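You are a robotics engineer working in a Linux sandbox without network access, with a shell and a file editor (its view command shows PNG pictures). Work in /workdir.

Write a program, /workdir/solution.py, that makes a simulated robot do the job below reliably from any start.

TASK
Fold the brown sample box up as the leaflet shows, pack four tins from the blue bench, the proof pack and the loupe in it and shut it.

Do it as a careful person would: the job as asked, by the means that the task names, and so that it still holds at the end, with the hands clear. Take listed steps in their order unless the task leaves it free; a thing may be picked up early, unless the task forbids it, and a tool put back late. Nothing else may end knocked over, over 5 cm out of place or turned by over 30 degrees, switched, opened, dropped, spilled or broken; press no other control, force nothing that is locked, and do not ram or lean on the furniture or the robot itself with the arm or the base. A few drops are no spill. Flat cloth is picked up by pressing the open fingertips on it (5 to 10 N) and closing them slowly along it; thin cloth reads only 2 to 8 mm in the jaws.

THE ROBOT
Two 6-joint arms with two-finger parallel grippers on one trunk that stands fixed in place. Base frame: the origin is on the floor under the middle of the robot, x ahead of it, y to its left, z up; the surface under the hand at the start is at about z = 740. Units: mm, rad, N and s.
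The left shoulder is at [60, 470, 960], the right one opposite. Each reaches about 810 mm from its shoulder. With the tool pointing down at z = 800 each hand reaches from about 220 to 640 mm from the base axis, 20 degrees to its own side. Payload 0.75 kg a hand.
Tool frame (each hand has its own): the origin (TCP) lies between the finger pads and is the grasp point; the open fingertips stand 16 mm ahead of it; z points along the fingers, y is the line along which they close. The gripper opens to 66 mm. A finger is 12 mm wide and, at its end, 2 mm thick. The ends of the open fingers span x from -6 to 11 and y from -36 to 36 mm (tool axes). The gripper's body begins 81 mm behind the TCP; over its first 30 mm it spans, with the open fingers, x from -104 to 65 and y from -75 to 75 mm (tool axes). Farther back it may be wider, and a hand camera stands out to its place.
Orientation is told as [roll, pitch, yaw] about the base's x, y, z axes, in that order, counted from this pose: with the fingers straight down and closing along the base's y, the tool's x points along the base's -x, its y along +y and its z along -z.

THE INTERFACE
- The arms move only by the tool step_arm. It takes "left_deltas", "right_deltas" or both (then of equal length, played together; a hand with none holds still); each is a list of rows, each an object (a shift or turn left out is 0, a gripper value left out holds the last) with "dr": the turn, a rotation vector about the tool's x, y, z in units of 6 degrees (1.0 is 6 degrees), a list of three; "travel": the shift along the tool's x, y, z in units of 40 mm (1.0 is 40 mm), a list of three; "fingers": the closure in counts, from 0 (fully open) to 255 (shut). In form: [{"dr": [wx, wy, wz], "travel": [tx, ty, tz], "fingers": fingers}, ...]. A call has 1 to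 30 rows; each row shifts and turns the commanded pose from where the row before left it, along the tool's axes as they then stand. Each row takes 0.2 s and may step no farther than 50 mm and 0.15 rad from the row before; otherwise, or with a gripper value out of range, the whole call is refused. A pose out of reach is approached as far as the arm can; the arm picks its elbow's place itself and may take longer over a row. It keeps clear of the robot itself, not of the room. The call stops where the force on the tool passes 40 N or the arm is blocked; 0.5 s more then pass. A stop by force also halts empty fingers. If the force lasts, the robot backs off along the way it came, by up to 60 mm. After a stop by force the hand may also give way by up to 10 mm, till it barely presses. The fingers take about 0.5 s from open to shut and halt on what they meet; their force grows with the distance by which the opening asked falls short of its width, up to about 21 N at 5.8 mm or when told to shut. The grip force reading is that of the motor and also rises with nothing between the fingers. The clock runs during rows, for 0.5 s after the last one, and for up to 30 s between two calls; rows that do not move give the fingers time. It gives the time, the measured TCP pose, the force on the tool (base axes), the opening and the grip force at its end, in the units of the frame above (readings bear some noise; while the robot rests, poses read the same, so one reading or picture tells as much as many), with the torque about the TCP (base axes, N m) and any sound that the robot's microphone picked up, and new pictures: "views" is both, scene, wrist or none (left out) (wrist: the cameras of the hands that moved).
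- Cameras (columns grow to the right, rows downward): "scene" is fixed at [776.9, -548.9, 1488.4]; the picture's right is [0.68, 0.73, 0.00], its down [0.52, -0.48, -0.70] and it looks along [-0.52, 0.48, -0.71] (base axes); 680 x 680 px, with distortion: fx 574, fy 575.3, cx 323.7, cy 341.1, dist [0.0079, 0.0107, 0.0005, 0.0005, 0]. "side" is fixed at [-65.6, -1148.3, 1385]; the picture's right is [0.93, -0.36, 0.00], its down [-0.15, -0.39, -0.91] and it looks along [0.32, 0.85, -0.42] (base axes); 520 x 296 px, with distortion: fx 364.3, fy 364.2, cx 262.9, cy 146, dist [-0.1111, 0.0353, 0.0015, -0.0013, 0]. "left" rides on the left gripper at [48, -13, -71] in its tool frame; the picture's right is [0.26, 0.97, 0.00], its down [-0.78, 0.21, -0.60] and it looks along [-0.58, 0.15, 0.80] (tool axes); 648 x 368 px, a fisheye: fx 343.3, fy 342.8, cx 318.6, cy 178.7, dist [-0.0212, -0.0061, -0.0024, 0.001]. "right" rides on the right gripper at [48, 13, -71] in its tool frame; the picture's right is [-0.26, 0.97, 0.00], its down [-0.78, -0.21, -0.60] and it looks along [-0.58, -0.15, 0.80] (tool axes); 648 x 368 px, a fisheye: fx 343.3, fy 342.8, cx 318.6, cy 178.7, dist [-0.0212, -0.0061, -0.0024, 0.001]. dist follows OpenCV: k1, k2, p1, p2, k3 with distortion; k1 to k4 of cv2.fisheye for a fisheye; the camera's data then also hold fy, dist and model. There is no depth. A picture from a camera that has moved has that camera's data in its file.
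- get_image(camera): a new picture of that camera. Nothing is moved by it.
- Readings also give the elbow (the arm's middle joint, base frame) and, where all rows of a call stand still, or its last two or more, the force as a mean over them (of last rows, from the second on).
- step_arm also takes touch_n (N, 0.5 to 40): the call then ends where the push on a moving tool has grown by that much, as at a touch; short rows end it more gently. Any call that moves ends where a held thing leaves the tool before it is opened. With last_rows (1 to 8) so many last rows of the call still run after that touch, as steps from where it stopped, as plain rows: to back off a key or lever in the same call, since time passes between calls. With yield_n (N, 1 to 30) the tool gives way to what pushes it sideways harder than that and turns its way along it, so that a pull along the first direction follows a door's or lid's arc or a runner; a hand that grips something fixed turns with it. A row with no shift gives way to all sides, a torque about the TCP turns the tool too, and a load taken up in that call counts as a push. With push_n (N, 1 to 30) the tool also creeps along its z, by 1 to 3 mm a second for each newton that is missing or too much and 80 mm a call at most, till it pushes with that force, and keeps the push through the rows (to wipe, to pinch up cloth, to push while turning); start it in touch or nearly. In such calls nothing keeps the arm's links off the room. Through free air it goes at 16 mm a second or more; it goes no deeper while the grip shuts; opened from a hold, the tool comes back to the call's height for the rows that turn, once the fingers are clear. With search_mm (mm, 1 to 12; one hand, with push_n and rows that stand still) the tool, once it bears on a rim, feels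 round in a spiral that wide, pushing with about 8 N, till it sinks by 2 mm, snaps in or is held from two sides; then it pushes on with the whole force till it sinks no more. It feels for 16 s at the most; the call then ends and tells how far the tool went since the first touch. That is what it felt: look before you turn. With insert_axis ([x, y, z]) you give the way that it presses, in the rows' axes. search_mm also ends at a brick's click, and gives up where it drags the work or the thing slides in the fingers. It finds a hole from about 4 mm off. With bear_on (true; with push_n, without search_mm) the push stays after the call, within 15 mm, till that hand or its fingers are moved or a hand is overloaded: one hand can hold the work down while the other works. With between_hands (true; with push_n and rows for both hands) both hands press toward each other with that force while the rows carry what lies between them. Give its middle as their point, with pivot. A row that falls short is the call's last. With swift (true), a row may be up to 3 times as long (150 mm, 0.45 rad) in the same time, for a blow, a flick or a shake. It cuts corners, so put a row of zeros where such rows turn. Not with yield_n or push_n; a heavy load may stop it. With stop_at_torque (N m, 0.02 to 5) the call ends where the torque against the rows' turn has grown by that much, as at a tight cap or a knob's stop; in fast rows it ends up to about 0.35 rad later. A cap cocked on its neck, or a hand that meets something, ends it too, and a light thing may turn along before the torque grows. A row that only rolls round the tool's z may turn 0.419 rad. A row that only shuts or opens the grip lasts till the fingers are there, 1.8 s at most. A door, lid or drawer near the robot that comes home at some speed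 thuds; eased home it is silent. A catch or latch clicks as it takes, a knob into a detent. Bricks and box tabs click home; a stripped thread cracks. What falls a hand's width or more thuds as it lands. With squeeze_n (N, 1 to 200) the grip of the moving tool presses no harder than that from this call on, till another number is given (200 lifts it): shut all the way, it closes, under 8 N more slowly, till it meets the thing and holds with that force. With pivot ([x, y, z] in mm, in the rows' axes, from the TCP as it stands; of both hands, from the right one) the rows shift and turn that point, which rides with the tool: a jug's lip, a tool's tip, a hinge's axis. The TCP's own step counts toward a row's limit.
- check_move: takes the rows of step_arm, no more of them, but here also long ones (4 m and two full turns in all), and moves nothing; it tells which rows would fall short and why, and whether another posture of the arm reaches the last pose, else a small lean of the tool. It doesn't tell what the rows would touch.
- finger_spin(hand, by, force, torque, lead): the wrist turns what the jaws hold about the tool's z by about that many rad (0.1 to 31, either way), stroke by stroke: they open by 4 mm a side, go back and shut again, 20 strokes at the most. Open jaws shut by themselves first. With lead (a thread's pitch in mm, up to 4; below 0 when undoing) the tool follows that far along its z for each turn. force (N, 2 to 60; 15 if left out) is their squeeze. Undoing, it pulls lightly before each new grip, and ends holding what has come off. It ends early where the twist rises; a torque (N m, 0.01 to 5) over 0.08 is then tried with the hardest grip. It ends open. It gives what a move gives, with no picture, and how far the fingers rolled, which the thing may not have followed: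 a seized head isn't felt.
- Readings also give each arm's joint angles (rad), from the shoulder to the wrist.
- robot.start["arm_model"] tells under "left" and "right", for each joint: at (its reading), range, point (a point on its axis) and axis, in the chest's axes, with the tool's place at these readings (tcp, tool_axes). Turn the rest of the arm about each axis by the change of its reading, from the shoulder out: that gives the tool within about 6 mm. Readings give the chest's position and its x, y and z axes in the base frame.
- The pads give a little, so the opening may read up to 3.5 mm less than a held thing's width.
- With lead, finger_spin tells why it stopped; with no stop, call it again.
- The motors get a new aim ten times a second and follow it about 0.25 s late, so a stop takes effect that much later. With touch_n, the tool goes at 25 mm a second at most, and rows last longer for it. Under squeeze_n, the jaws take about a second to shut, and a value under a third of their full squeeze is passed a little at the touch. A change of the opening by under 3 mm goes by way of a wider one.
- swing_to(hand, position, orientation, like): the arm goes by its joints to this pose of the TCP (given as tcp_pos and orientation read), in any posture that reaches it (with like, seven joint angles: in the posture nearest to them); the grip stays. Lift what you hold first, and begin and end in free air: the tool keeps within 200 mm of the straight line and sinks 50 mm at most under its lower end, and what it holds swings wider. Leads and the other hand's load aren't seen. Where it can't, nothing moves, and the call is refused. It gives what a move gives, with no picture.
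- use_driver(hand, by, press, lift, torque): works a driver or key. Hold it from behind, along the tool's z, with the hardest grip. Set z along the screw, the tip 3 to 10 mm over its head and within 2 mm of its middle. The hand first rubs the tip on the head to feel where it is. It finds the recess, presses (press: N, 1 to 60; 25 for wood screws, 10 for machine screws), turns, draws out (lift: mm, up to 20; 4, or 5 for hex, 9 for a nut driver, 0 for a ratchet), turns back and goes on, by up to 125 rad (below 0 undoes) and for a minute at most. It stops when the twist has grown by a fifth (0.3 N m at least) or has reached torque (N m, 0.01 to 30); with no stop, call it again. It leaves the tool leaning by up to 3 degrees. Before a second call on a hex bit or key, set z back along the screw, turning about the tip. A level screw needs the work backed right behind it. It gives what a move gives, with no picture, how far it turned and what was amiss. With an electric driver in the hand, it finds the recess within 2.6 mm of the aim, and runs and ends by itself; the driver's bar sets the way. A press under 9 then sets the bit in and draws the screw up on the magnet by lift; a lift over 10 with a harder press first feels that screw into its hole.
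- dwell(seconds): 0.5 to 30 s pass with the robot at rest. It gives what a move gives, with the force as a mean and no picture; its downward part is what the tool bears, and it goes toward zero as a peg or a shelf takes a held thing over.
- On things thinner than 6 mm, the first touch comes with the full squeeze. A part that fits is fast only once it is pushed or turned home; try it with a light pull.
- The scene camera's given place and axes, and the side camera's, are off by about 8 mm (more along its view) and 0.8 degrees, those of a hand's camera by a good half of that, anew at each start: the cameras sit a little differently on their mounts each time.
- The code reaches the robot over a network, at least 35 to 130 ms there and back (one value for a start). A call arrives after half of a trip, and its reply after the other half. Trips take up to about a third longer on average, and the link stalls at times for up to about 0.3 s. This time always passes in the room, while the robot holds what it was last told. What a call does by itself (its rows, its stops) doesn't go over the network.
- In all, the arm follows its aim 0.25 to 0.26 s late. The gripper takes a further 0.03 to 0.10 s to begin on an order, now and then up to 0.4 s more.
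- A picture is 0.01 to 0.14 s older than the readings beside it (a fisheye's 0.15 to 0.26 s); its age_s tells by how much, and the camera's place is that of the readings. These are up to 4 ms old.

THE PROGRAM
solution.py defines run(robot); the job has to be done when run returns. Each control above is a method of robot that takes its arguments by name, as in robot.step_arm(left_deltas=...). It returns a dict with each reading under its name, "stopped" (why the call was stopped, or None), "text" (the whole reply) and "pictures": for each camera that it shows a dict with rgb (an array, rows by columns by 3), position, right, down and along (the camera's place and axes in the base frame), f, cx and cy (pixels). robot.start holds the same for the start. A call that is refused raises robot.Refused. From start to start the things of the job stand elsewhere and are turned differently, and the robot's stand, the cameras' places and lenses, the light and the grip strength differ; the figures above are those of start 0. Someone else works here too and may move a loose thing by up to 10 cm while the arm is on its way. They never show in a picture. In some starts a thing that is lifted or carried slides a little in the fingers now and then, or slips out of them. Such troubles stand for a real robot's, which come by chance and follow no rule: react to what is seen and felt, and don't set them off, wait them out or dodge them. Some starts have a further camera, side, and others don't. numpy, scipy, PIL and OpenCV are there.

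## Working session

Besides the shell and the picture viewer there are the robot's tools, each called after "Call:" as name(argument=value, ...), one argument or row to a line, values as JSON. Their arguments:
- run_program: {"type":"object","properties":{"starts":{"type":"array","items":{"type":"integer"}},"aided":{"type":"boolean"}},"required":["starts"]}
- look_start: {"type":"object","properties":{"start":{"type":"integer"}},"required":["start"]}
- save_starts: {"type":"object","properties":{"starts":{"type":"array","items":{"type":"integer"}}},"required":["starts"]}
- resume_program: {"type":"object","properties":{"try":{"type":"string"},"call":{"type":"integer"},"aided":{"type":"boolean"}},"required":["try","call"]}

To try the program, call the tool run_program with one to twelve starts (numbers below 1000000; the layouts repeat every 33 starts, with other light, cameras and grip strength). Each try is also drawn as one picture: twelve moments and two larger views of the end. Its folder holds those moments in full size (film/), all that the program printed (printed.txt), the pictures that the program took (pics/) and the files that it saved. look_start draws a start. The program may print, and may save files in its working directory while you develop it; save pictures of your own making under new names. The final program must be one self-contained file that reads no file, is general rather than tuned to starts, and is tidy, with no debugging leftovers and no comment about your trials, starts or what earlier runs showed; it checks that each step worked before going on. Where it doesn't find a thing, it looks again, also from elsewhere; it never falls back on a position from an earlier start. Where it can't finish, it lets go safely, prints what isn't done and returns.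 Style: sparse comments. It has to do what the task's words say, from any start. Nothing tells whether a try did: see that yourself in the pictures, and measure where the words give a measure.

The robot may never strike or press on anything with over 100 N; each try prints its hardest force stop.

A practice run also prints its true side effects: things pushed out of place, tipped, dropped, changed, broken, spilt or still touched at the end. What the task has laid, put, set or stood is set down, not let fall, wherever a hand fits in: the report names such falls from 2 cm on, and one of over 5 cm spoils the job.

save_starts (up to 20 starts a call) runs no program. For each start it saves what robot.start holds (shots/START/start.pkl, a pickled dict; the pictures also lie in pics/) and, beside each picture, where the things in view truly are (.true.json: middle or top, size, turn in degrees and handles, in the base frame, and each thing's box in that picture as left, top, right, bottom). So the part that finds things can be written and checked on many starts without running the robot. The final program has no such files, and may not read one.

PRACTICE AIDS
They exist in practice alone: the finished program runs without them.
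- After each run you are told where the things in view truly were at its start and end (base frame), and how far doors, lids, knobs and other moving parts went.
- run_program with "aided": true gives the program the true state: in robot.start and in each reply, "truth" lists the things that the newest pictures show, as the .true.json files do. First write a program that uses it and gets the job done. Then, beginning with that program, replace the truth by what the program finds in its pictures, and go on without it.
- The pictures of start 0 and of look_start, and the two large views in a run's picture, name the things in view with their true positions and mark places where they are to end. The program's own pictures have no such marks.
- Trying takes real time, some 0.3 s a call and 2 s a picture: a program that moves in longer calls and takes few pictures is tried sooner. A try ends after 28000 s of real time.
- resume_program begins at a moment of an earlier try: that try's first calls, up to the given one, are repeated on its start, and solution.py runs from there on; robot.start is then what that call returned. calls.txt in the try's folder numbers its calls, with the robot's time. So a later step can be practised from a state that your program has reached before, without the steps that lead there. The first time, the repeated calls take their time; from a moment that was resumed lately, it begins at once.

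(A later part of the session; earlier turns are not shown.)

```bash
cd /workdir && cat src/job.py
```

```text
# Camera stations: x, distance to the hand's own side, height, then heading, tilt and lean in degrees.
LOOKOUT = (360, 290, 235, -105, 10, 0)
PEEK = (290, 30, 190, 0, -15, 0)
OVER_BLANK = [(330, 200, 290, 0, -20, 0), (330, 60, 190, -10, -5, 10), (290, 70, 100, 10, 0, 0),
              (380, 40, 140, -20, -10, 25), (380, 110, 110, -45, -10, 0), (400, 100, 150, -90, -10, 0),
              (440, 140, 110, -130, 0, 0), (400, 220, 120, -90, 15, 0), (400, 260, 130, -60, -15, -15)]
OVER_THINGS = [(420, 330, 260, 0, -12, 0), (300, 380, 280, 0, -25, 0)]
ELSEWHERE = [(330, 200, 290, 0, -20, 0), (430, 220, 270, -10, -5, 0), (400, 470, 260, -25, -10, 0),
             (330, 380, 250, -90, -25, 0)]
WHOLE_BENCH = (190, 780, -580, 620)

WORK_X, WORK_Y = 368.0, (-10.0, 4.0)
WALL_TOP = np.array([0, -EAR, 48.2])
SLOTS = np.array([(u, v) for u in (-56, 0, 56) for v in (-25, 29)])
SIDES = {-1: 'near', 1: 'far'}
TRIES = 5


def station(hand, spot):
    x, y, z, heading, tilt, lean = spot
    s = -SIGN[hand]
    return np.array([x, s * y, BENCH + z]), pointing(rot(Z * np.radians(s * heading)) @ X, tilt, Y * s, lean)


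def raised(degrees, flat=Y, up=Z):
    return flat * np.cos(np.radians(degrees)) + up * np.sin(np.radians(degrees))


def backed(pose, distance):
    return pose[0] - pose[1][:, 2] * distance, pose[1]


def lifted(pose, distance):
    return pose[0] + Z * distance, pose[1]


def on_ear(hand, s, tilt, place, degrees, height=0.0, lean=0.0):
    """The jaws across the ear next to that hand, its side folded up as far as the gripper's body allows."""
    degrees = min(degrees, 51 - abs(tilt) / 4)
    point = [s * SIDE, -98 * SIGN[hand], CARD / 2 + height] + 22.3 * raised(degrees - 3.6, s * X)
    return Box(place).pose(point, pointing(Y * SIGN[hand], tilt, s * X, lean - degrees), TIP + X * 6 * np.sign(tilt))


def on_lid(back, lid, along, u=0.0):
    return np.array([u, END, CARD / 2]) + WALL * raised(back) + along * raised(back + lid)


class Worker:
    """What is known of the bench, and the moves that all steps share. Points are given in the box's frame."""

    def __init__(self, robot):
        self.rig = Rig(robot)
        self.arms = self.rig.arms
        self.cameras, self.box, self.bench, self.work = {}, None, None, None
        self.things, self.packed, self.holds = [], [], {}

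    def at(self, point, R, tip=TIP):
        return self.box.pose(point, R, tip)

    def guide(self, hand, R, tip=TIP):
        def go(*points, push=None, **options):
            if push is not None:
                self.arms[hand].want = self.box.frame[1] @ (np.zeros(3) + push)
            self.rig.move(hand, *[self.at(point, R, tip) for point in points], **options)
        return go

    def jaw_pose(self, u, v, z, lean, opening, side=1):
        return self.at([u, v, z], pointing(X, 0, Y, lean), TIP + Y * side * opening / 2)

    def jaws(self, hand, keys, u=0.0, side=1, step=5.0, hold=0):
        """Lead the fingertip on one side through keys of (v, z, lean, opening)."""
        path, openings = [self.arms[hand].goal], [self.arms[hand].asked]
        for key in keys:
            leg = line(path[-1], self.jaw_pose(u, *key, side), step, 0.08)
            path += leg
            openings += list(np.linspace(openings[-1], key[3], len(leg) + 1)[1:])
        self.rig.follow({hand: path[1:]}, openings[1:], hold)

    def clamp(self, hand, thinnest, thickest, what):
        self.rig.move(hand, opening=0, hold=3)
        if self.arms[hand].opening > thickest:
            self.rig.move(hand, hold=2)
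        require(thinnest <= self.arms[hand].opening <= thickest, f'{what} is not in the jaws')

    def pin(self, hand, point, force=17, opening=OPEN):
        if self.holds.get(hand) == (*point, opening):
            return
        self.let_go(hand)
        point, R, tip = np.array(point), pointing(Y * SIGN[hand], 48), TIP + X * 5.5
        self.rig.fly({hand: self.at([*point[:2], 80], R, tip)}, opening=opening)
        go = self.guide(hand, R, tip)
        go(point + Z * 8, step=12)
        self.rig.settle(hand)
        go(point, step=4)
        self.rig.press(**{hand: -Z * force})
        self.holds[hand] = (*point, opening)

    def grab(self, hand, point, R, thickness=CARD):
        """Clamp a standing wall from above."""
        if self.holds.get(hand) == (*point, 0):
            return
        self.let_go(hand)
        self.rig.fly({hand: self.at([*point[:2], 80], R)}, opening=38)
        self.rig.move(hand, self.at(point, R), step=12)
        self.rig.settle(hand)
        self.clamp(hand, thickness / 3, thickness + 4, 'the wall')
        self.holds[hand] = (*point, 0)

    def grab_front(self):
        self.grab('right', (0, -EAR, 15), pointing(X), 3 * CARD)

    def let_go(self, *hands):
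        for hand in set(hands) & set(self.holds):
            self.rig.press(**{hand: 0})
            if self.holds.pop(hand)[-1] == 0:
                self.rig.move(hand, opening=38, hold=2)
            pose = self.arms[hand].goal
            self.rig.move(hand, lifted(pose, BENCH + 100 - pose[0][2]))

    def retreat(self):
        """Draw both hands out of whatever they are in, the way the fingers point."""
        self.holds = {}
        for hand, arm in self.arms.items():
            arm.rest()
        for hand, arm in self.arms.items():
            self.rig.move(hand, opening=min(OPEN, arm.opening + 14), hold=2)
            if arm.goal[0][2] < BENCH + 200:
                home = unit((shoulder(hand) - arm.goal[0]) * [1, 1, 0])
                p, R = backed(arm.goal, 60)
                up = max(0, BENCH + 200 - p[2])
                self.rig.move(hand, (p + home * 5, R), (p + home * (5 + up / 5) + Z * up, R), step=15)
            self.rig.fly({hand: station(hand, LOOKOUT)}, opening=OPEN)
            self.rig.anchor(hand)

    def view(self, name):
        return View(self.cameras[name], self.rig.reply['pictures'][name], self.arms.get(name))

    def look(self, hands, spot, scene=True):
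        self.let_go(*hands)
        self.rig.fly({hand: station(hand, spot) for hand in hands}, opening=OPEN, hold=2,
                     views='both' if scene else 'wrist')
        return [self.view(name) for name in [*hands] + ['scene'] * scene]

    def locate(self, hands=HANDS, creases=None, spot=LOOKOUT):
        """Find the box anew, with the angles of the creases named as (likely, lowest, highest)."""
        box, views, before = self.box, self.look(hands, spot), self.box.place.value.copy()
        fits = []
        for anywhere in (False, True):
            box.lay(before)
            for name, angles in (creases or {}).items():
                box.expect(name, angles[0], 6)
            if anywhere:
                search(box, views, before[2] + np.radians(np.arange(-45, 46, 3)))
                search(box, views, box.place.value[2] + np.radians(np.arange(-6, 7, 3)))
            match(box, views, (20, 12))
            for name, angles in (creases or {}).items():
                seek(box, views, name, *angles)
            match(box, views, (12, 6, 3))
            fits.append((misfit(box, views) + 0.02 * anywhere, box.place, copy.deepcopy(box.folds)))
            if fits[0][0] < 0.08:
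                break
        error, box.place, box.folds = min(fits, key=lambda fit: fit[0])
        if error > 0.3:
            box.lay(before)
            require(spot != ELSEWHERE[0], 'the box is not in sight')
            return self.locate(HANDS, creases, ELSEWHERE[0])
        return views

    def survey(self):
        """Find the flat blank, learn from it how cameras and arms are off, and map the bench."""
        self.cameras = {hand: Camera(arm.joints) for hand, arm in self.arms.items()} | {'scene': Camera()}
        views = self.look(HANDS, OVER_THINGS[1])
        first = views[-1]
        for hand in HANDS:
            for spot in OVER_BLANK + OVER_THINGS[:1]:
                views += self.look([hand], spot, scene=False)
        views += self.look(HANDS, LOOKOUT)
        require(not has_moved(first, views[-1]), 'the blank was moved meanwhile')
        self.box = calibrate(views)
        for arm in self.arms.values():
            arm.rest()
        require(misfit(self.box, views) < 0.15, 'the flat blank is not in sight')
        self.bench = Bench(overlay(views, MAP)[1])
        self.things = self.loose(views)
        if self.missing(self.things):
            self.scan()
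        self.bench.find_fixtures(self.box, self.things)
        middle = self.box.point([0, 70, 0])[1] - 70
        self.work = np.array([WORK_X, np.clip(middle, *WORK_Y), 0.0])

    def missing(self, things=()):
        have = [thing.kind for thing in [*things, *self.packed]]
        return [kind for kind, count in WANTED.items() for _ in range(count - have.count(kind))]

    def inside(self, points):
        centre, turn = self.box.frame
        return (np.abs((points[..., :2] - centre[:2]) @ turn[:2, :2]) < [SIDE - 8, END - 8]).all(-1)

    def loose(self, views):
        things = []
        for thing in find_things(views, WHOLE_BENCH):
            if self.bench.inland[cells(thing.xy)] > 0 and thing.kind in self.missing(things) and not self.inside(thing.xy):
                things.append(thing)
        return things

    def scan(self):
        views = []
        for spots in (OVER_THINGS + ELSEWHERE[:1], ELSEWHERE[1:]):
            for spot in spots:
                views += self.look(HANDS, spot, scene=spot == spots[1])
            self.things = self.loose(views)
            if not self.missing(self.things):
                break


class Carrier(Worker):
    def room(self, without):
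        return Room(self.bench, self.box, [thing for thing in self.things + self.packed if thing is not without])

    def hand_for(self, thing):
        return 'left' if thing.xy[1] > 0 else 'right'

    def grips(self, thing, room):
        """Tool axes that could take the thing up, the best first."""
        hand, options = self.hand_for(thing), []
        radial = np.arctan2(*(thing.xy - shoulder(hand)[:2])[::-1])
        headings = radial + np.radians(np.arange(-100, 101, 10))
        for heading in (thing.yaw, thing.yaw + np.pi) if thing.kind == 'proof pack' else headings:
            for tilt in (0, 12, 24, 34, -12, -24):
                R = pointing(rot(Z * heading) @ X, tilt)
                if all(reachable(hand, holding(thing.xy, lift, R)) for lift in (0, 60)):
                    gap = room.around(np.r_[thing.xy, BENCH] + bulk(R, OPEN))
                    options.append((min(gap, 16) - 0.12 * abs(tilt) - abs(wrap(heading - radial / 2)), R))
        require(options, f'the {thing.kind} is out of reach')
        return [R for _, R in sorted(options, key=lambda option: -option[0])]

    def aloft(self, hand, pose):
        p, R = backed(pose, 170)
        home = unit((shoulder(hand) - p) * [1, 1, 0])
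        return next(((p + home * d, R) for d in range(0, 90, 15) if reachable(hand, (p + home * d, R))), (p, R))

    def pick(self, thing, R):
        hand = self.hand_for(thing)
        self.rig.fly({hand: self.aloft(hand, holding(thing.xy, 0, R))}, opening=OPEN)
        self.rig.move(hand, backed(holding(thing.xy, 0, R), 65), hold=2, views='wrist')
        (x, y), view = thing.xy, self.view(hand)
        found = [other for other in find_things([view], (x - 70, x + 70, y - 70, y + 70))
                 if other.kind == thing.kind and np.linalg.norm(other.xy - thing.xy) < 12]
        if found:
            R = rot(Z * wrap(2 * (found[0].yaw - thing.yaw)) / 2) @ R
            thing.xy, thing.yaw = found[0].xy, found[0].yaw
        else:
            edges = overlay([view], grid(x - 18, x + 18, y - 18, y + 18, 1.5, BENCH + THING_HEIGHT))[1]
            require(np.abs(edges).mean() > 0.15, f'the {thing.kind} is gone from its place')
        pose = holding(thing.xy, 0, R)
        self.rig.move(hand, backed(pose, 26))
        self.rig.settle(hand)
        self.rig.move(hand, pose, step=9)
        require(self.arms[hand].pose[0][2] < pose[0][2] + 7, f'a finger came down on the {thing.kind}')
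        self.clamp(hand, WIDTH[thing.kind] - 5, WIDTH[thing.kind] + 2, f'the {thing.kind}')
        return R

    def bring(self, thing, R, route, end):
        """Carry the thing along a route and set it down at a pose, or back where it was if that fails."""
        hand = self.hand_for(thing)
        arm, width = self.arms[hand], WIDTH[thing.kind]

        def set_down(pose):
            self.rig.move(hand, lifted(pose, 12), step=12, carrying=True)
            self.rig.settle(hand)
            self.rig.move(hand, pose, step=5, hold=1, carrying=True)
            require(arm.opening > width - 8, f'the {thing.kind} slipped out')
            require(arm.pose[0][2] < pose[0][2] + 9, f'the {thing.kind} came down on something')
            self.rig.move(hand, opening=width + 7, hold=3)
            self.rig.move(hand, lifted(pose, 24), lifted(pose, 55), step=12)
            self.rig.move(hand, self.aloft(hand, pose))

        poses = [holding(xy, lift, R) for xy, lift in [(thing.xy, route[0][1])] + route[1:]]
        try:
            self.rig.move(hand, poses[0], step=12, carrying=True)
            self.rig.move(hand, *poses[1:], lifted(end, poses[-1][0][2] - end[0][2]), carrying=True)
            set_down(end)
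        except Trouble:
            self.rig.wait(0.5)
            if arm.asked == 0 and arm.opening > width - 8:
                arm.rest()
                nearest = np.argmin([np.linalg.norm((pose[0] - arm.goal[0])[:2]) for pose in poses])
                self.rig.move(hand, lifted(arm.goal, poses[nearest][0][2] - arm.goal[0][2]), *poses[nearest::-1])
                set_down(holding(thing.xy, 0, R))
            raise

    def clear(self, zone):
        """Put the things that lie in a zone of the map aside."""
        away = distance_to(zone)
        for thing in sorted(self.things, key=lambda thing: -away[cells(thing.xy)]):
            if not (zone & thing.covers(MAP)).any():
                continue
            hand, room, radius = self.hand_for(thing), self.room(thing), RADIUS[thing.kind]
            free = (away > radius + 6) & (self.bench.inland > radius + 8)
            for gap, R in itertools.product((24, 8), self.grips(thing, room)[:12:3]):
                ends = room.fits(bulk(R, OPEN), 8, (free & (room.gaps[0] > radius + gap))[cells(NODES)])
                route = room.route(hand, thing, R, ends)
                if route:
                    break
            require(route, f'there is no room to put the {thing.kind} aside')
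            R = self.pick(thing, R)
            self.bring(thing, R, route, holding(route[-1][0], -0.8, R))
            thing.xy = route[-1][0]

    def berth(self, thing, R, room, over):
        """The pose at which the thing and the opened fingers have the most room in the box."""
        hand, options = self.hand_for(thing), []
        spots = grid(-60, 61, -37, 42, 4, 0).reshape(-1, 3)
        liking = (-0.2 * np.linalg.norm(spots[:, None, :2] - SLOTS, axis=-1).min(1)
                  - 3 * (spots[:, 1] * SIGN[hand] > 0) + (np.abs(spots[:, 0]) < 20))
< truncated lines 318-501 >
...  self.clamp(hand, 1, 5, 'the ear')
        self.rig.move(hand, *map(pose, np.linspace(first, top, 10)[1:]), hold=1)
        self.rig.wait(seconds)
        held = self.arms[hand].opening >= 1
        self.rig.move(hand, *map(pose, np.linspace(top, rest, 5)[1:]))
        self.rig.move(hand, opening=25, hold=1)
        self.rig.move(hand, pose(rest, 50))
        self.locate([hand], {name: (rest if held else 0, -16, 96)})
        require(self.box[name] >= enough, 'it does not stay in')

    def front_creases(self, front, top, inner):
        return {'front': (front, 0, 96), 'top': (top, 0, 96), 'inner': (inner, 0, 96)}

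    def bend_front(self):
        """Tip the box by its near side, which lifts the front edge off the bench, and bend that up by half."""
        def tip_box(degrees):
            turn = rot(Y * np.radians(degrees))
            self.rig.move('left', self.at(SIDE * X + turn @ (point - SIDE * X), turn @ R), step=6, hold=1)

        point, R = (-SIDE - 2, 40, 29), pointing(-Y, 18)
        self.grab('left', point, R)
        tip_box(10)
        go, below = self.get_under([-20, -END], -Y, 93.3, pointing(X, 0, -Y, 25), 14)
        tip_box(0)
        self.rig.press(left=-8 * Z)
        go(*map(below, np.linspace(14, 52, 6)), step=6, push=2 * Y + Z, hold=5)
        go(below(38), below(24), below(24) - 12 * Y, below(24) + [0, -30, 60], step=10, push=0)
        self.locate(HANDS, {'front': (25, 0, 56)})
        require(self.box['front'] > 12, 'it lies flat again')

    def raise_front(self):
        """Stand the front wall up, and break the crease at its top between the fingers."""
        if self.box['top'] > 25:
            return
        self.haul()
        if self.box['front'] <= 12:
            self.bend_front()
        self.pin('left', (0, 68, CARD), opening=40)
        go, below = self.get_under([-10, -END], -Y, 93.3, pointing(X, 0, -Y, 10), self.box['front'])
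        go(*map(below, np.linspace(self.box['front'], 76, 7)), step=6, push=2.5 * Y + Z)
        go([-10, -84.4, 85.6], step=6, push=1.5 * Y, hold=1)
        self.jaws('right', [(-85, 60, -5, 40), (-85, 42, 0, 10)], side=-1, hold=1)

        def under_crease(degrees, lean):
            _, v, z = [0, -END, CARD / 2] + 40 * raised(degrees, -Y) + CARD / 2 * raised(degrees + 90, -Y)
            return v, z, lean, 10

        self.arms['right'].want = -2 * (Y + Z)
        self.jaws('right', [under_crease(70, 10), under_crease(45, 20), under_crease(15, 30)])
        self.rig.wait(5)
        self.arms['right'].want = np.zeros(3)
        self.jaws('right', [under_crease(45, 10)])
        self.jaws('right', [(-95, 70, 5, 30), (-95, 105, 0, 30)], step=10)
        self.locate(['right'], self.front_creases(35, 49, 0))
        require(self.box['front'] > 15 and self.box['top'] > 25, 'it does not stand')

    def roll_inner_wall(self):
        arm = self.arms['right']
        self.pin('left', (0, 68, CARD), opening=40)
        self.rig.heard = ''
        self.rig.fly({'right': self.jaw_pose(0, -125, 105, -15, OPEN)}, opening=OPEN)
        self.jaws('right', [(-125, 70, -15, OPEN)], step=12)
        self.jaws('right', [(-85, 79, -15, OPEN), (-53, 72, -15, OPEN), (-43, 60, -15, OPEN), (-40, 46, -15, OPEN)])
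        for key in ((-41, 36, -8, 43), (-46, 26, -4, 38), (-53, 16, 0, 31), (-56, 7, 0, 27), (-72, 7, 0, 11)):
            self.jaws('right', [key])
        for _ in range(3):
            self.rig.move('right', opening=0, hold=3)
            pinched = arm.opening < 11
            self.rig.move('right', opening=40 if pinched else 24, hold=3)
            if pinched:
                break
        self.jaws('right', [(-50, 90, 0, OPEN)], step=15)
        if pinched:
            self.rig.fly({'right': self.at(WALL_TOP + Z * 25, pointing(Y))}, opening=0)
            go = self.guide('right', pointing(Y))
            go(WALL_TOP + [0, 1, 8], step=8)
            self.rig.settle('right')
            go(WALL_TOP + [0, 1, 1], step=4)
            for force in (6, 12, 20):
                go(push=-force * Z, hold=4)
            self.rig.press(right=0)
            go(WALL_TOP + Z * 45)
        self.locate(['right'], self.front_creases(90, 90, 90))
        require(pinched and self.box['front'] > 80, 'its tabs are not in their slots')

    def raise_back(self):
        """Tip the box towards its front, which lifts the lid's edge off the bench, and get a finger under it."""
        if self.box['back'] > 30:
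            return
        self.haul()
        self.let_go('left')
        self.rig.fly({'left': self.jaw_pose(0, 335, 110, 45, OPEN)}, opening=OPEN)
        self.grab_front()
        self.rig.press(right=-3 * Z)

        def tip_box(degrees):
            turn = rot(X * np.radians(degrees))
            self.rig.move('right', self.at([0, -83, 0] + turn @ [0, 4.8, 15], turn @ pointing(X)), step=3, hold=2)

        def swing(*keys, radius=205, step=12):
            self.jaws('left', [(*on_lid(angle, 0, radius - WALL)[1:], lean, min(OPEN, 36 + lean))
                               for angle, lean in keys], step=step)

        self.jaws('left', [(335, 30, 45, OPEN)], step=20)
        tip_box(15)
        self.jaws('left', [(295, 20, 45, OPEN)], step=8)
        tip_box(0)
        self.rig.press(right=-15 * Z)
        swing((15, 45), (30, 45), (45, 40), (60, 30), (80, 15), (100, 5))
        self.rig.wait(8)
        swing((75, 15), (55, 35), (42, 35), step=25)
        swing((44, 35), radius=270, step=25)
        self.box.expect('lid', 0, 3)
        self.box.expect('flap', 0, 5)
        self.locate(['left'], {'back': (43, 0, 96)})
        require(self.box['back'] > 30, 'it does not stand')

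    def crease(self, name, pose, top, enough, away):
        """Take a panel of the raised lid in the left jaws, bend it well past square and let it spring back."""
        first, rest = max(self.box[name], 0), 0.57 * top
        self.rig.fly({'left': backed(pose(first), away)}, opening=OPEN)
        self.rig.move('left', pose(first), step=15)
        self.clamp('left', 1, 5, 'it')
        self.rig.move('left', *map(pose, np.linspace(first, top, 10)[1:]), hold=1)
        self.rig.wait(6)
        held = self.arms['left'].opening >= 1
        self.rig.move('left', *map(pose, np.linspace(top, rest, 5)[1:]))
        self.rig.move('left', opening=35, hold=2)
        self.rig.move('left', backed(pose(rest), away))
        self.locate(['left'], {'back': (self.box['back'], 0, 96), name: (rest if held else 0, 0, 96)})
        require(self.box[name] > enough, 'it does not stay in')

    def fold_wing(self, s):
        name, back, lid = SIDES[s] + ' wing', self.box['back'], self.box['lid']

        def pose(degrees):
            wing = partial(raised, flat=s * X, up=raised(back + lid + 90))
            fingers = -raised(np.interp(degrees, [50, 135], [0, 28]), raised(back + lid), wing(degrees))
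            return self.at(on_lid(back, lid, 104, s * WING) + 21 * wing(degrees), axes_of(fingers, -wing(degrees + 90)))

        if self.box[name] <= 55:
            self.grab_front()
            self.rig.press(right=-15 * Z)
            self.crease(name, pose, 138, 55, 110)

    def fold_flap(self):
        start = self.box['back'] + 0.77 * self.box['lid']

        def pose(degrees):
            back = np.interp(degrees, [0, 130], [start, 15])
            point = on_lid(back, 0, LID) + 8 * raised(back + degrees)
            return self.at(point, pointing(X, 0, Y, 90 - back - degrees))

        if self.box['flap'] <= 58:
            self.pin('right', WALL_TOP + X * 10, 12)
            self.crease('flap', pose, 130, 58, 70)
        self.locate(['right'])
        self.haul()

    def corner(self, slope, lean, u, along, swing, dip, finger, lift=0.0):
        """One fingertip on the lid; the other lies 'swing' degrees round from its front and 'dip' degrees under it."""
        normal = raised(slope - 90)
        other = raised(-dip, raised(swing, raised(slope), X), normal)
        R = axes_of(other * (raised(lean) @ other) - raised(lean), -other * finger)
        point = on_lid(90, slope - 90, along, u) + (CARD / 2 + lift + 6 * abs(R[:, 0] @ normal)) * normal
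        return self.at(point, R, TIP + Y * finger * OPEN / 2)

    def far_wing(self, slope, inset, along=95, swing=90, dip=20, lift=0):
        return self.corner(slope, np.interp(slope, [131, 153], [41, 50]), 31.5 - inset, along, swing, dip, 1, lift)

    def near_wing(self, slope, inset, lift=2):
        return self.corner(slope, np.interp(slope, [131, 152], [85, 100]), inset - 31.5, 105, -90, 20, -1, lift)

    def tuck_wings(self, slope):
        """Swing the lid over, and lower it with both wings pressed in; the left hand stays on it."""
        def behind(slope, along=125):
            back = min(slope, 90)
            return *(on_lid(back, slope - back, along) - CARD / 2 * raised(slope + 90))[1:], 45, OPEN

        rig, left, right, far_wing, near_wing = self.rig, *self.arms.values(), self.far_wing, self.near_wing
        if slope < 95:
            self.haul()
            self.pin('right', WALL_TOP + X * 10, 12)
            rig.fly({'left': self.jaw_pose(-10, 300, 200, 20, OPEN)})
            self.jaws('left', [behind(max(slope - 5, 5), 190)], u=-10, step=25)
            self.jaws('left', [behind(max(slope - 5, 5)), behind(slope + 15)], u=-10, step=14)
            self.jaws('left', [behind(angle) for angle in np.linspace(slope + 30, 131, 6)], u=38, step=12)
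            rig.move('left', far_wing(131, -7, 125, 0, -8), far_wing(131, -7, 120, 45, -8),
                     far_wing(131, -12, 110, 90, -8), far_wing(131, -12))
            self.holds.pop('right')
            rig.press(right=0)
            rig.move('right', self.at([0, -120, 75], pointing(Y, 40)), self.at([-70, -120, 190], pointing(Y, 10)))
        else:
            rig.fly({'left': far_wing(131, -12, lift=70), 'right': self.at([-70, -120, 190], pointing(Y, 10))})
            rig.move('left', far_wing(131, -12), step=10)
        rig.move('right', near_wing(131, -12, 50))
        rig.move('right', near_wing(131, -12), step=10)
        left.want, right.want = -3 * X, 3 * X
        rig.together((far_wing(131, 4), near_wing(131, 4)), hold=1)
        rig.together(*[(far_wing(angle, 4), near_wing(angle, 4)) for angle in (138, 146, 153)])
        require(left.pose[0][2] < left.goal[0][2] + 9, 'a wing is caught on a side wall')
        left.want, right.want = np.zeros(3), np.zeros(3)
        rig.together((far_wing(153, -10), near_wing(153, -10)))
        rig.move('right', near_wing(153, -10, 60))

    def shut(self):
        def flap(slope, inset, lift=0, dip=18):
            return self.corner(slope, slope - 80, -30, 92 - inset, 0, dip, -1, lift)

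        rig, left, right = self.rig, *self.arms.values()
        self.locate(HANDS, {'back': (self.box['back'], 0, 96), 'lid': (self.box['lid'], 0, 96)})
        slope = self.box['back'] + 0.75 * self.box['lid']
        wings_out = self.box['back'] + self.box['lid'] < 139
        if wings_out:
            self.tuck_wings(slope)
            rig.move('right', flap(151, -22, 60))
        else:
            rig.fly({'right': flap(151, -22, 60)})
        rig.move('right', flap(151, -22, 20), step=10)
        rig.settle('right')
        rig.move('right', flap(155, -22), step=6)
        go = self.guide('left', pointing(Y, -40), TIP + X * 6)
        if wings_out:
            rig.move('left', self.far_wing(153, -10, lift=25), step=8)
            rig.move('left', backed(left.goal, 40))
            go([40, 90, 110], [0, 115, 70])
        else:
            rig.fly({'left': self.at([0, 120, 90], pointing(Y, -40))})
        go([-30, 100, 27], step=12)
        rig.settle('left')
        go([-30, 84, 27], step=4)

        left.want, right.want = -1.5 * Y, 1.5 * Y
        rig.move('right', flap(158, -18), flap(159, 2), step=5, hold=1)
        right.want = 1.5 * Y - 2 * Z
        rig.move('right', flap(166, 2), flap(171, 2), flap(174, 3, 0, 11), flap(177, 3, 0, 4), step=4)
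        require(right.pose[0][2] < right.goal[0][2] + 9, 'the flap is caught on the front wall')
        left.want, right.want = np.zeros(3), -3 * Z
        rig.move('right', flap(179, 0, 0, -4), flap(180, -3, 0, -10), step=5)
        rig.press(right=-8 * Z)
        rig.wait(10)
        rig.press(right=0)
        rig.together((self.at([0, 130, 80], pointing(Y, -40)), lifted(right.goal, 90)), step=20)
        rig.wait(3)
        for name in ('far wing', 'near wing', 'flap', 'far back ear', 'near back ear'):
            self.box.expect(name, 90, 1)
        self.locate(HANDS, {'lid': (90, 0, 96), 'back': (86, 72, 96)})
        require(self.box['back'] + self.box['lid'] > 172, 'the lid springs up again')

    def steps(self):
        yield 'find the blank and the things', self.survey, ()
        yield 'make room round the blank', self.make_room, None
        for s, side in SIDES.items():
            yield f'raise the {side} side', partial(self.raise_side, s), [side + ' side']
        for (sv, end), (su, side) in itertools.product(((1, 'back'), (-1, 'front')), SIDES.items()):
            yield f'fold the {side} {end} ear in', partial(self.fold_ear, su, sv), [f'{side} {end} ear']
        yield 'raise the front wall', self.raise_front, ['front', 'top']
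        yield 'roll the inner wall over', self.roll_inner_wall, ['front', 'top', 'inner']
        yield 'raise the back wall', self.raise_back, ['back']
        for s in (1, -1):
            yield f'fold the {SIDES[s]} wing in', partial(self.fold_wing, s), ['back', SIDES[s] + ' wing']
        yield 'fold the flap in', self.fold_flap, ['back', 'flap']
        total = sum(WANTED.values())
        for count in range(1, total + 1):
            yield f'pack thing {count} of {total}', partial(self.pack, count), None
        yield 'shut the lid', self.shut, ['back', 'lid']

    def look_again(self, creases):
        """After a mishap: the box with the creases that were being worked, or else the loose things."""
        self.retreat()
        if self.bench:
            self.locate(HANDS, {name: (self.box[name], 0, 96) for name in creases or ()})
        if creases is None:
            if self.box['front'] > 80:
                self.count_packed('right')
            self.scan()

    def insist(self, what, step, creases):
        for attempt in range(TRIES):
            try:
                if attempt:
                    self.look_again(creases)
                step()
                return True
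            except Trouble as trouble:
                print(f'Could not {what}: {trouble}')
        return False


def run(robot):
    folder = Folder(robot)
    steps = list(folder.steps())
    while steps and folder.insist(*steps[0]):
        steps.pop(0)
    if steps:
        try:
            folder.retreat()
        except Trouble as trouble:
            print(f'Could not draw the hands back: {trouble}')
        print('Not done: ' + '; '.join(step[0] for step in steps))
    else:
        print('The box is folded, packed and shut.')
```

```bash
cd /workdir && sed -n 305,512p src/job.py
```

```text
                if route:
                    break
            require(route, f'there is no room to put the {thing.kind} aside')
            R = self.pick(thing, R)
            self.bring(thing, R, route, holding(route[-1][0], -0.8, R))
            thing.xy = route[-1][0]

    def berth(self, thing, R, room, over):
        """The pose at which the thing and the opened fingers have the most room in the box."""
        hand, options = self.hand_for(thing), []
        spots = grid(-60, 61, -37, 42, 4, 0).reshape(-1, 3)
        liking = (-0.2 * np.linalg.norm(spots[:, None, :2] - SLOTS, axis=-1).min(1)
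                  - 3 * (spots[:, 1] * SIGN[hand] > 0) + (np.abs(spots[:, 0]) < 20))
        spots = self.box.point(spots)
        square = self.box.place.value[2] - np.arctan2(R[1, 1], R[0, 1])
        for turn in wrap(square + np.radians(np.arange(0, 360, 90 if thing.kind == 'proof pack' else 15))):
            turned = rot(Z * turn) @ R
            gaps = room.around(spots[:, None] + Z * CARD + bulk(turned, WIDTH[thing.kind] + 7, thing))
            scores = np.minimum(gaps, 8) - 6 * (gaps < 1) + liking - 0.6 * abs(turn)
            options += [(scores[i], holding(spots[i, :2], CARD - 0.8, turned)) for i in np.argsort(-scores)[:12]]
        for _, pose in sorted(options, key=lambda option: -option[0]):
            way = line(holding(over, OVER_WALL, R), lifted(pose, OVER_WALL))
            if all(reachable(hand, each) for each in way):
                return pose
        raise Trouble(f'there is no room in the box for the {thing.kind}')

    def count_packed(self, hand):
        views = self.locate([hand], {'back': (self.box['back'], 0, 100)}, PEEK)
        x, y = self.box.place.value[:2]
        self.packed = []
        for thing in find_things(views, (x - 130, x + 130, y - 120, y + 120), floor=CARD):
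            if self.inside(thing.xy) and thing.kind in self.missing():
                self.packed.append(thing)

    def pack(self, count):
        if len(self.packed) >= count:
            return
        wanted = [thing for thing in self.things if thing.kind in self.missing()]
        require(wanted, 'not found: ' + ', '.join(self.missing()))
        thing = min(wanted, key=lambda thing: (thing.kind != 'proof pack', self.hand_for(thing) == 'left',
                                               np.linalg.norm(thing.xy - self.work[:2])))
        hand, room = self.hand_for(thing), self.room(thing)
        other, = set(HANDS) - {hand}
        self.rig.fly({other: station(other, LOOKOUT)})
        ends = np.linalg.norm(NODES - self.box.point([0, -20 * SIGN[hand], 0]), axis=-1) < 22
        for R in self.grips(thing, room):
            route = reachable(hand, holding(NODES[ends].mean(0)[:2], OVER_WALL, R)) and room.route(
                hand, thing, R, ends, OVER_WALL * self.inside(NODES))
            if route:
                break
        require(route, f'there is no way to the box for the {thing.kind}')
        planned = self.berth(thing, R, room, route[-1][0])
        self.bring(thing, self.pick(thing, R), route, planned)
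        self.things.remove(thing)
        self.count_packed(hand)
        require(len(self.packed) >= count, f'the {thing.kind} is not seen in the box')


class Folder(Carrier):
    def near_place(self):
        """The near side needs bench under its ears and room between the hand and the robot's stand."""
        return np.r_[max(405, self.bench.edge + 125), self.work[1:]]

    def lies_at(self, place):
        return (np.abs(self.box.place.value - place) < [8, 12, 0.06]).all()

    def make_room(self):
        near, zone = self.near_place(), np.zeros(MAP.shape[:2], bool)
        for place in [*np.linspace(self.box.place.value, near, 8), *np.linspace(near, self.work, 4)[1:]]:
            zone |= card_height(Box(place)) > 0
        for place, patch in ((near, (-160, -140, -115, -15)), (self.work, (140, 160, -115, -15)),
                             (self.work, (-38, 8, -200, -175)), (self.work, (-15, 15, 310, 335))):
            zone[cells(Box(place).point(grid(*patch, 2, 0)))] = True
        self.clear(distance_to(zone) < 12)

    def ear_hold(self, sides, goal):
        """A hand, a side, the poses on one of its ears, and as much of the way to the goal as they can be kept."""
        room, start = Room(self.bench, None, []), self.box.place.value
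        for share, tilt, s, hand in itertools.product((1, 0.8, 0.6, 0.3), (15, 25, 5, 35, -10), sides, HANDS[::-1]):
            way = np.linspace(start, start + share * (goal - start), 7)
            pose, first = partial(on_ear, hand, s, tilt), self.box[SIDES[s] + ' side']
            poses = [pose(start, first, 60), pose(start, first), *[pose(place, 24) for place in way], pose(way[-1], 50)]
            borne = self.bench.inland[cells(self.box.point([s * SIDE, -98 * SIGN[hand], 0]))] > 8
            if first < 32 and borne and all(reachable(hand, (p, R)) and room.around(p + hand_points(50) @ R.T) > 8
                                            for p, R in poses):
                return hand, s, pose, way
        raise Trouble('no ear of the blank is within reach')

    def pinch_ear(self, hand, pose):
        """Close across the ear's width, pressing, so that the inner fingertip sinks into the slit beside it."""
        arm = self.arms[hand]
        self.rig.fly({hand: pose(60, 2)}, opening=54)
        for lean in (2, 3, 1, 2.5):
            self.rig.move(hand, pose(10, lean), step=12, opening=54, hold=1)
            self.rig.settle(hand)
            arm.want = -3 * Z
            self.rig.move(hand, pose(2, lean), step=4, hold=1)
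            self.rig.move(hand, opening=0, hold=10, squeeze_n=7.5)
            self.rig.move(hand, pose(1, 0), step=1, hold=2)
            self.rig.move(hand, hold=3, squeeze_n=200)
            self.rig.press(**{hand: 0})
            if 33 < arm.opening < 41:
                return
            self.rig.move(hand, pose(10, lean), step=4, opening=arm.opening + 4)
        raise Trouble('the ear is not in the jaws')

    def bend_side(self, sides, goal):
        """Slide the flat blank towards a goal by an ear, and bend that ear's side up far enough to get under it."""
        hand, s, pose, way = self.ear_hold(sides, goal)
        name, first, place = SIDES[s] + ' side', self.box[SIDES[s] + ' side'], way[-1]
        self.let_go(*HANDS)
        self.pinch_ear(hand, partial(pose, way[0], first))
        self.rig.move(hand, *[pose(way[0], degrees) for degrees in np.linspace(first, 24, 4)], step=3)
        self.rig.move(hand, *[pose(at, 24, 2) for at in way], step=8, hold=1)
        self.rig.move(hand, pose(place, 32), pose(place, 40), pose(place, 50), step=3, hold=8)
        self.rig.move(hand, pose(place, 36), pose(place, 25), step=3)
        self.rig.move(hand, opening=45, hold=2)
        self.rig.move(hand, pose(place, 25, 60))
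        self.box.lay(place)
        self.locate(HANDS, {name: (24, 0, 48)})
        require(self.box[name] > 14, 'it lies flat again')

    def haul(self):
        """Bring the box within both hands' reach by its near side."""
        if not self.lies_at(self.work):
            self.let_go(*HANDS)
            point, R = (-SIDE - 2, -30, 27), pointing(Y, 10)
            self.rig.fly({'left': station('left', LOOKOUT)})
            self.grab('right', point, R)
            way = np.linspace(self.box.place.value, self.work, 5)
            self.rig.move('right', *[Box(place).pose(point, R) for place in way], step=8, hold=2)
            self.box.lay(self.work)
            self.locate()

    def get_under(self, crease, out, length, R, angle):
        """Lay the inside of an open finger against the edge of a panel that is a little way up."""
        crease = np.r_[crease, CARD / 2]
        tip = TIP + X * 6 * (R[2, 0] < -0.1) + Y * OPEN / 2 * np.sign(R[:, 1] @ out)

        def below(degrees):
            edge = crease + (length - 1) * raised(degrees - 2, out)
            return edge + R[:, 2] * min(length / 6 + 3, (4.5 - edge[2]) / R[2, 2])

        go = self.guide('right', R, tip)
        self.rig.fly({'right': self.at(below(angle) + out * 9 + Z * 60, R, tip)}, opening=OPEN)
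        go(below(angle) + out * 9, step=10)
        self.rig.settle('right')
        go(below(angle), step=4, push=-2 * out, hold=1)
        return go, below

    def raise_side(self, s):
        name, out, place = SIDES[s] + ' side', s * X, self.work if s > 0 else self.near_place()
        if self.box[name] >= 76:
            return
        if s > 0:
            self.haul()
        elif not self.lies_at(place):
            self.bend_side((s, -s), place)
        if self.box[name] <= 14:
            self.bend_side((s,), place)

        def arc(degrees):
            return [s * SIDE, -36, CARD / 2] + 35.3 * raised(degrees, out)

        self.pin('left', (0, 62, CARD), 18)
        go, below = self.get_under([s * SIDE, -36], out, 44.3, pointing(Y, 25, out, 10), self.box[name])
        go(*map(below, np.linspace(self.box[name], 76, 7)), step=4, push=1.5 * Z - 4 * out)
        go(arc(85), arc(100), step=6, push=-3.5 * out)
        go(arc(120), arc(146), step=6, push=-2.5 * (out + Z), hold=1)
        go(push=-4.4 * out - 10 * Z, hold=4)
        self.rig.wait(12)
        go(arc(110), arc(80), arc(70) + Z * 45, step=10, push=0)
        for ear in (' front ear', ' back ear'):
            self.box.expect(SIDES[s] + ear, -8, 8)
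        self.locate(['right'], {name: (85, 0, 100)})
        require(self.box[name] >= 76, 'it does not stand')

    def fold_ear(self, su, sv):
        name = SIDES[su] + (' back ear' if sv > 0 else ' front ear')
        hand, top, seconds, enough = ('left', 155, 8, 65) if sv > 0 else ('right', 110, 0, 38)
        self.haul()
        self.let_go(hand)
        if sv > 0:
            self.pin('right', (0, -72, CARD))
        else:
            self.pin('left', (0, 68, CARD), opening=40)

        def pose(degrees, up=0):
            ear = raised(degrees, sv * Y, -su * X)
            tilt = np.interp(degrees, [90, 150], [15 * (su > 0), -8]) * (sv > 0)
            R = axes_of(-raised(tilt, Z, ear), np.cross(ear, Z) * su)
            return self.at([su * SIDE, sv * EAR, 27 + up] + ear * 42, R)

        first, rest = max(self.box[name], 14), 0.56 * top
        self.rig.fly({hand: pose(first, 50)}, opening=OPEN)
        self.rig.move(hand, pose(first), step=15)
        self.clamp(hand, 1, 5, 'the ear')
        self.rig.move(hand, *map(pose, np.linspace(first, top, 10)[1:]), hold=1)
        self.rig.wait(seconds)
        held = self.arms[hand].opening >= 1
        self.rig.move(hand, *map(pose, np.linspace(top, rest, 5)[1:]))
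        self.rig.move(hand, opening=25, hold=1)
        self.rig.move(hand, pose(rest, 50))
        self.locate([hand], {name: (rest if held else 0, -16, 96)})
        require(self.box[name] >= enough, 'it does not stay in')

    def front_creases(self, front, top, inner):
        return {'front': (front, 0, 96), 'top': (top, 0, 96), 'inner': (inner, 0, 96)}
```

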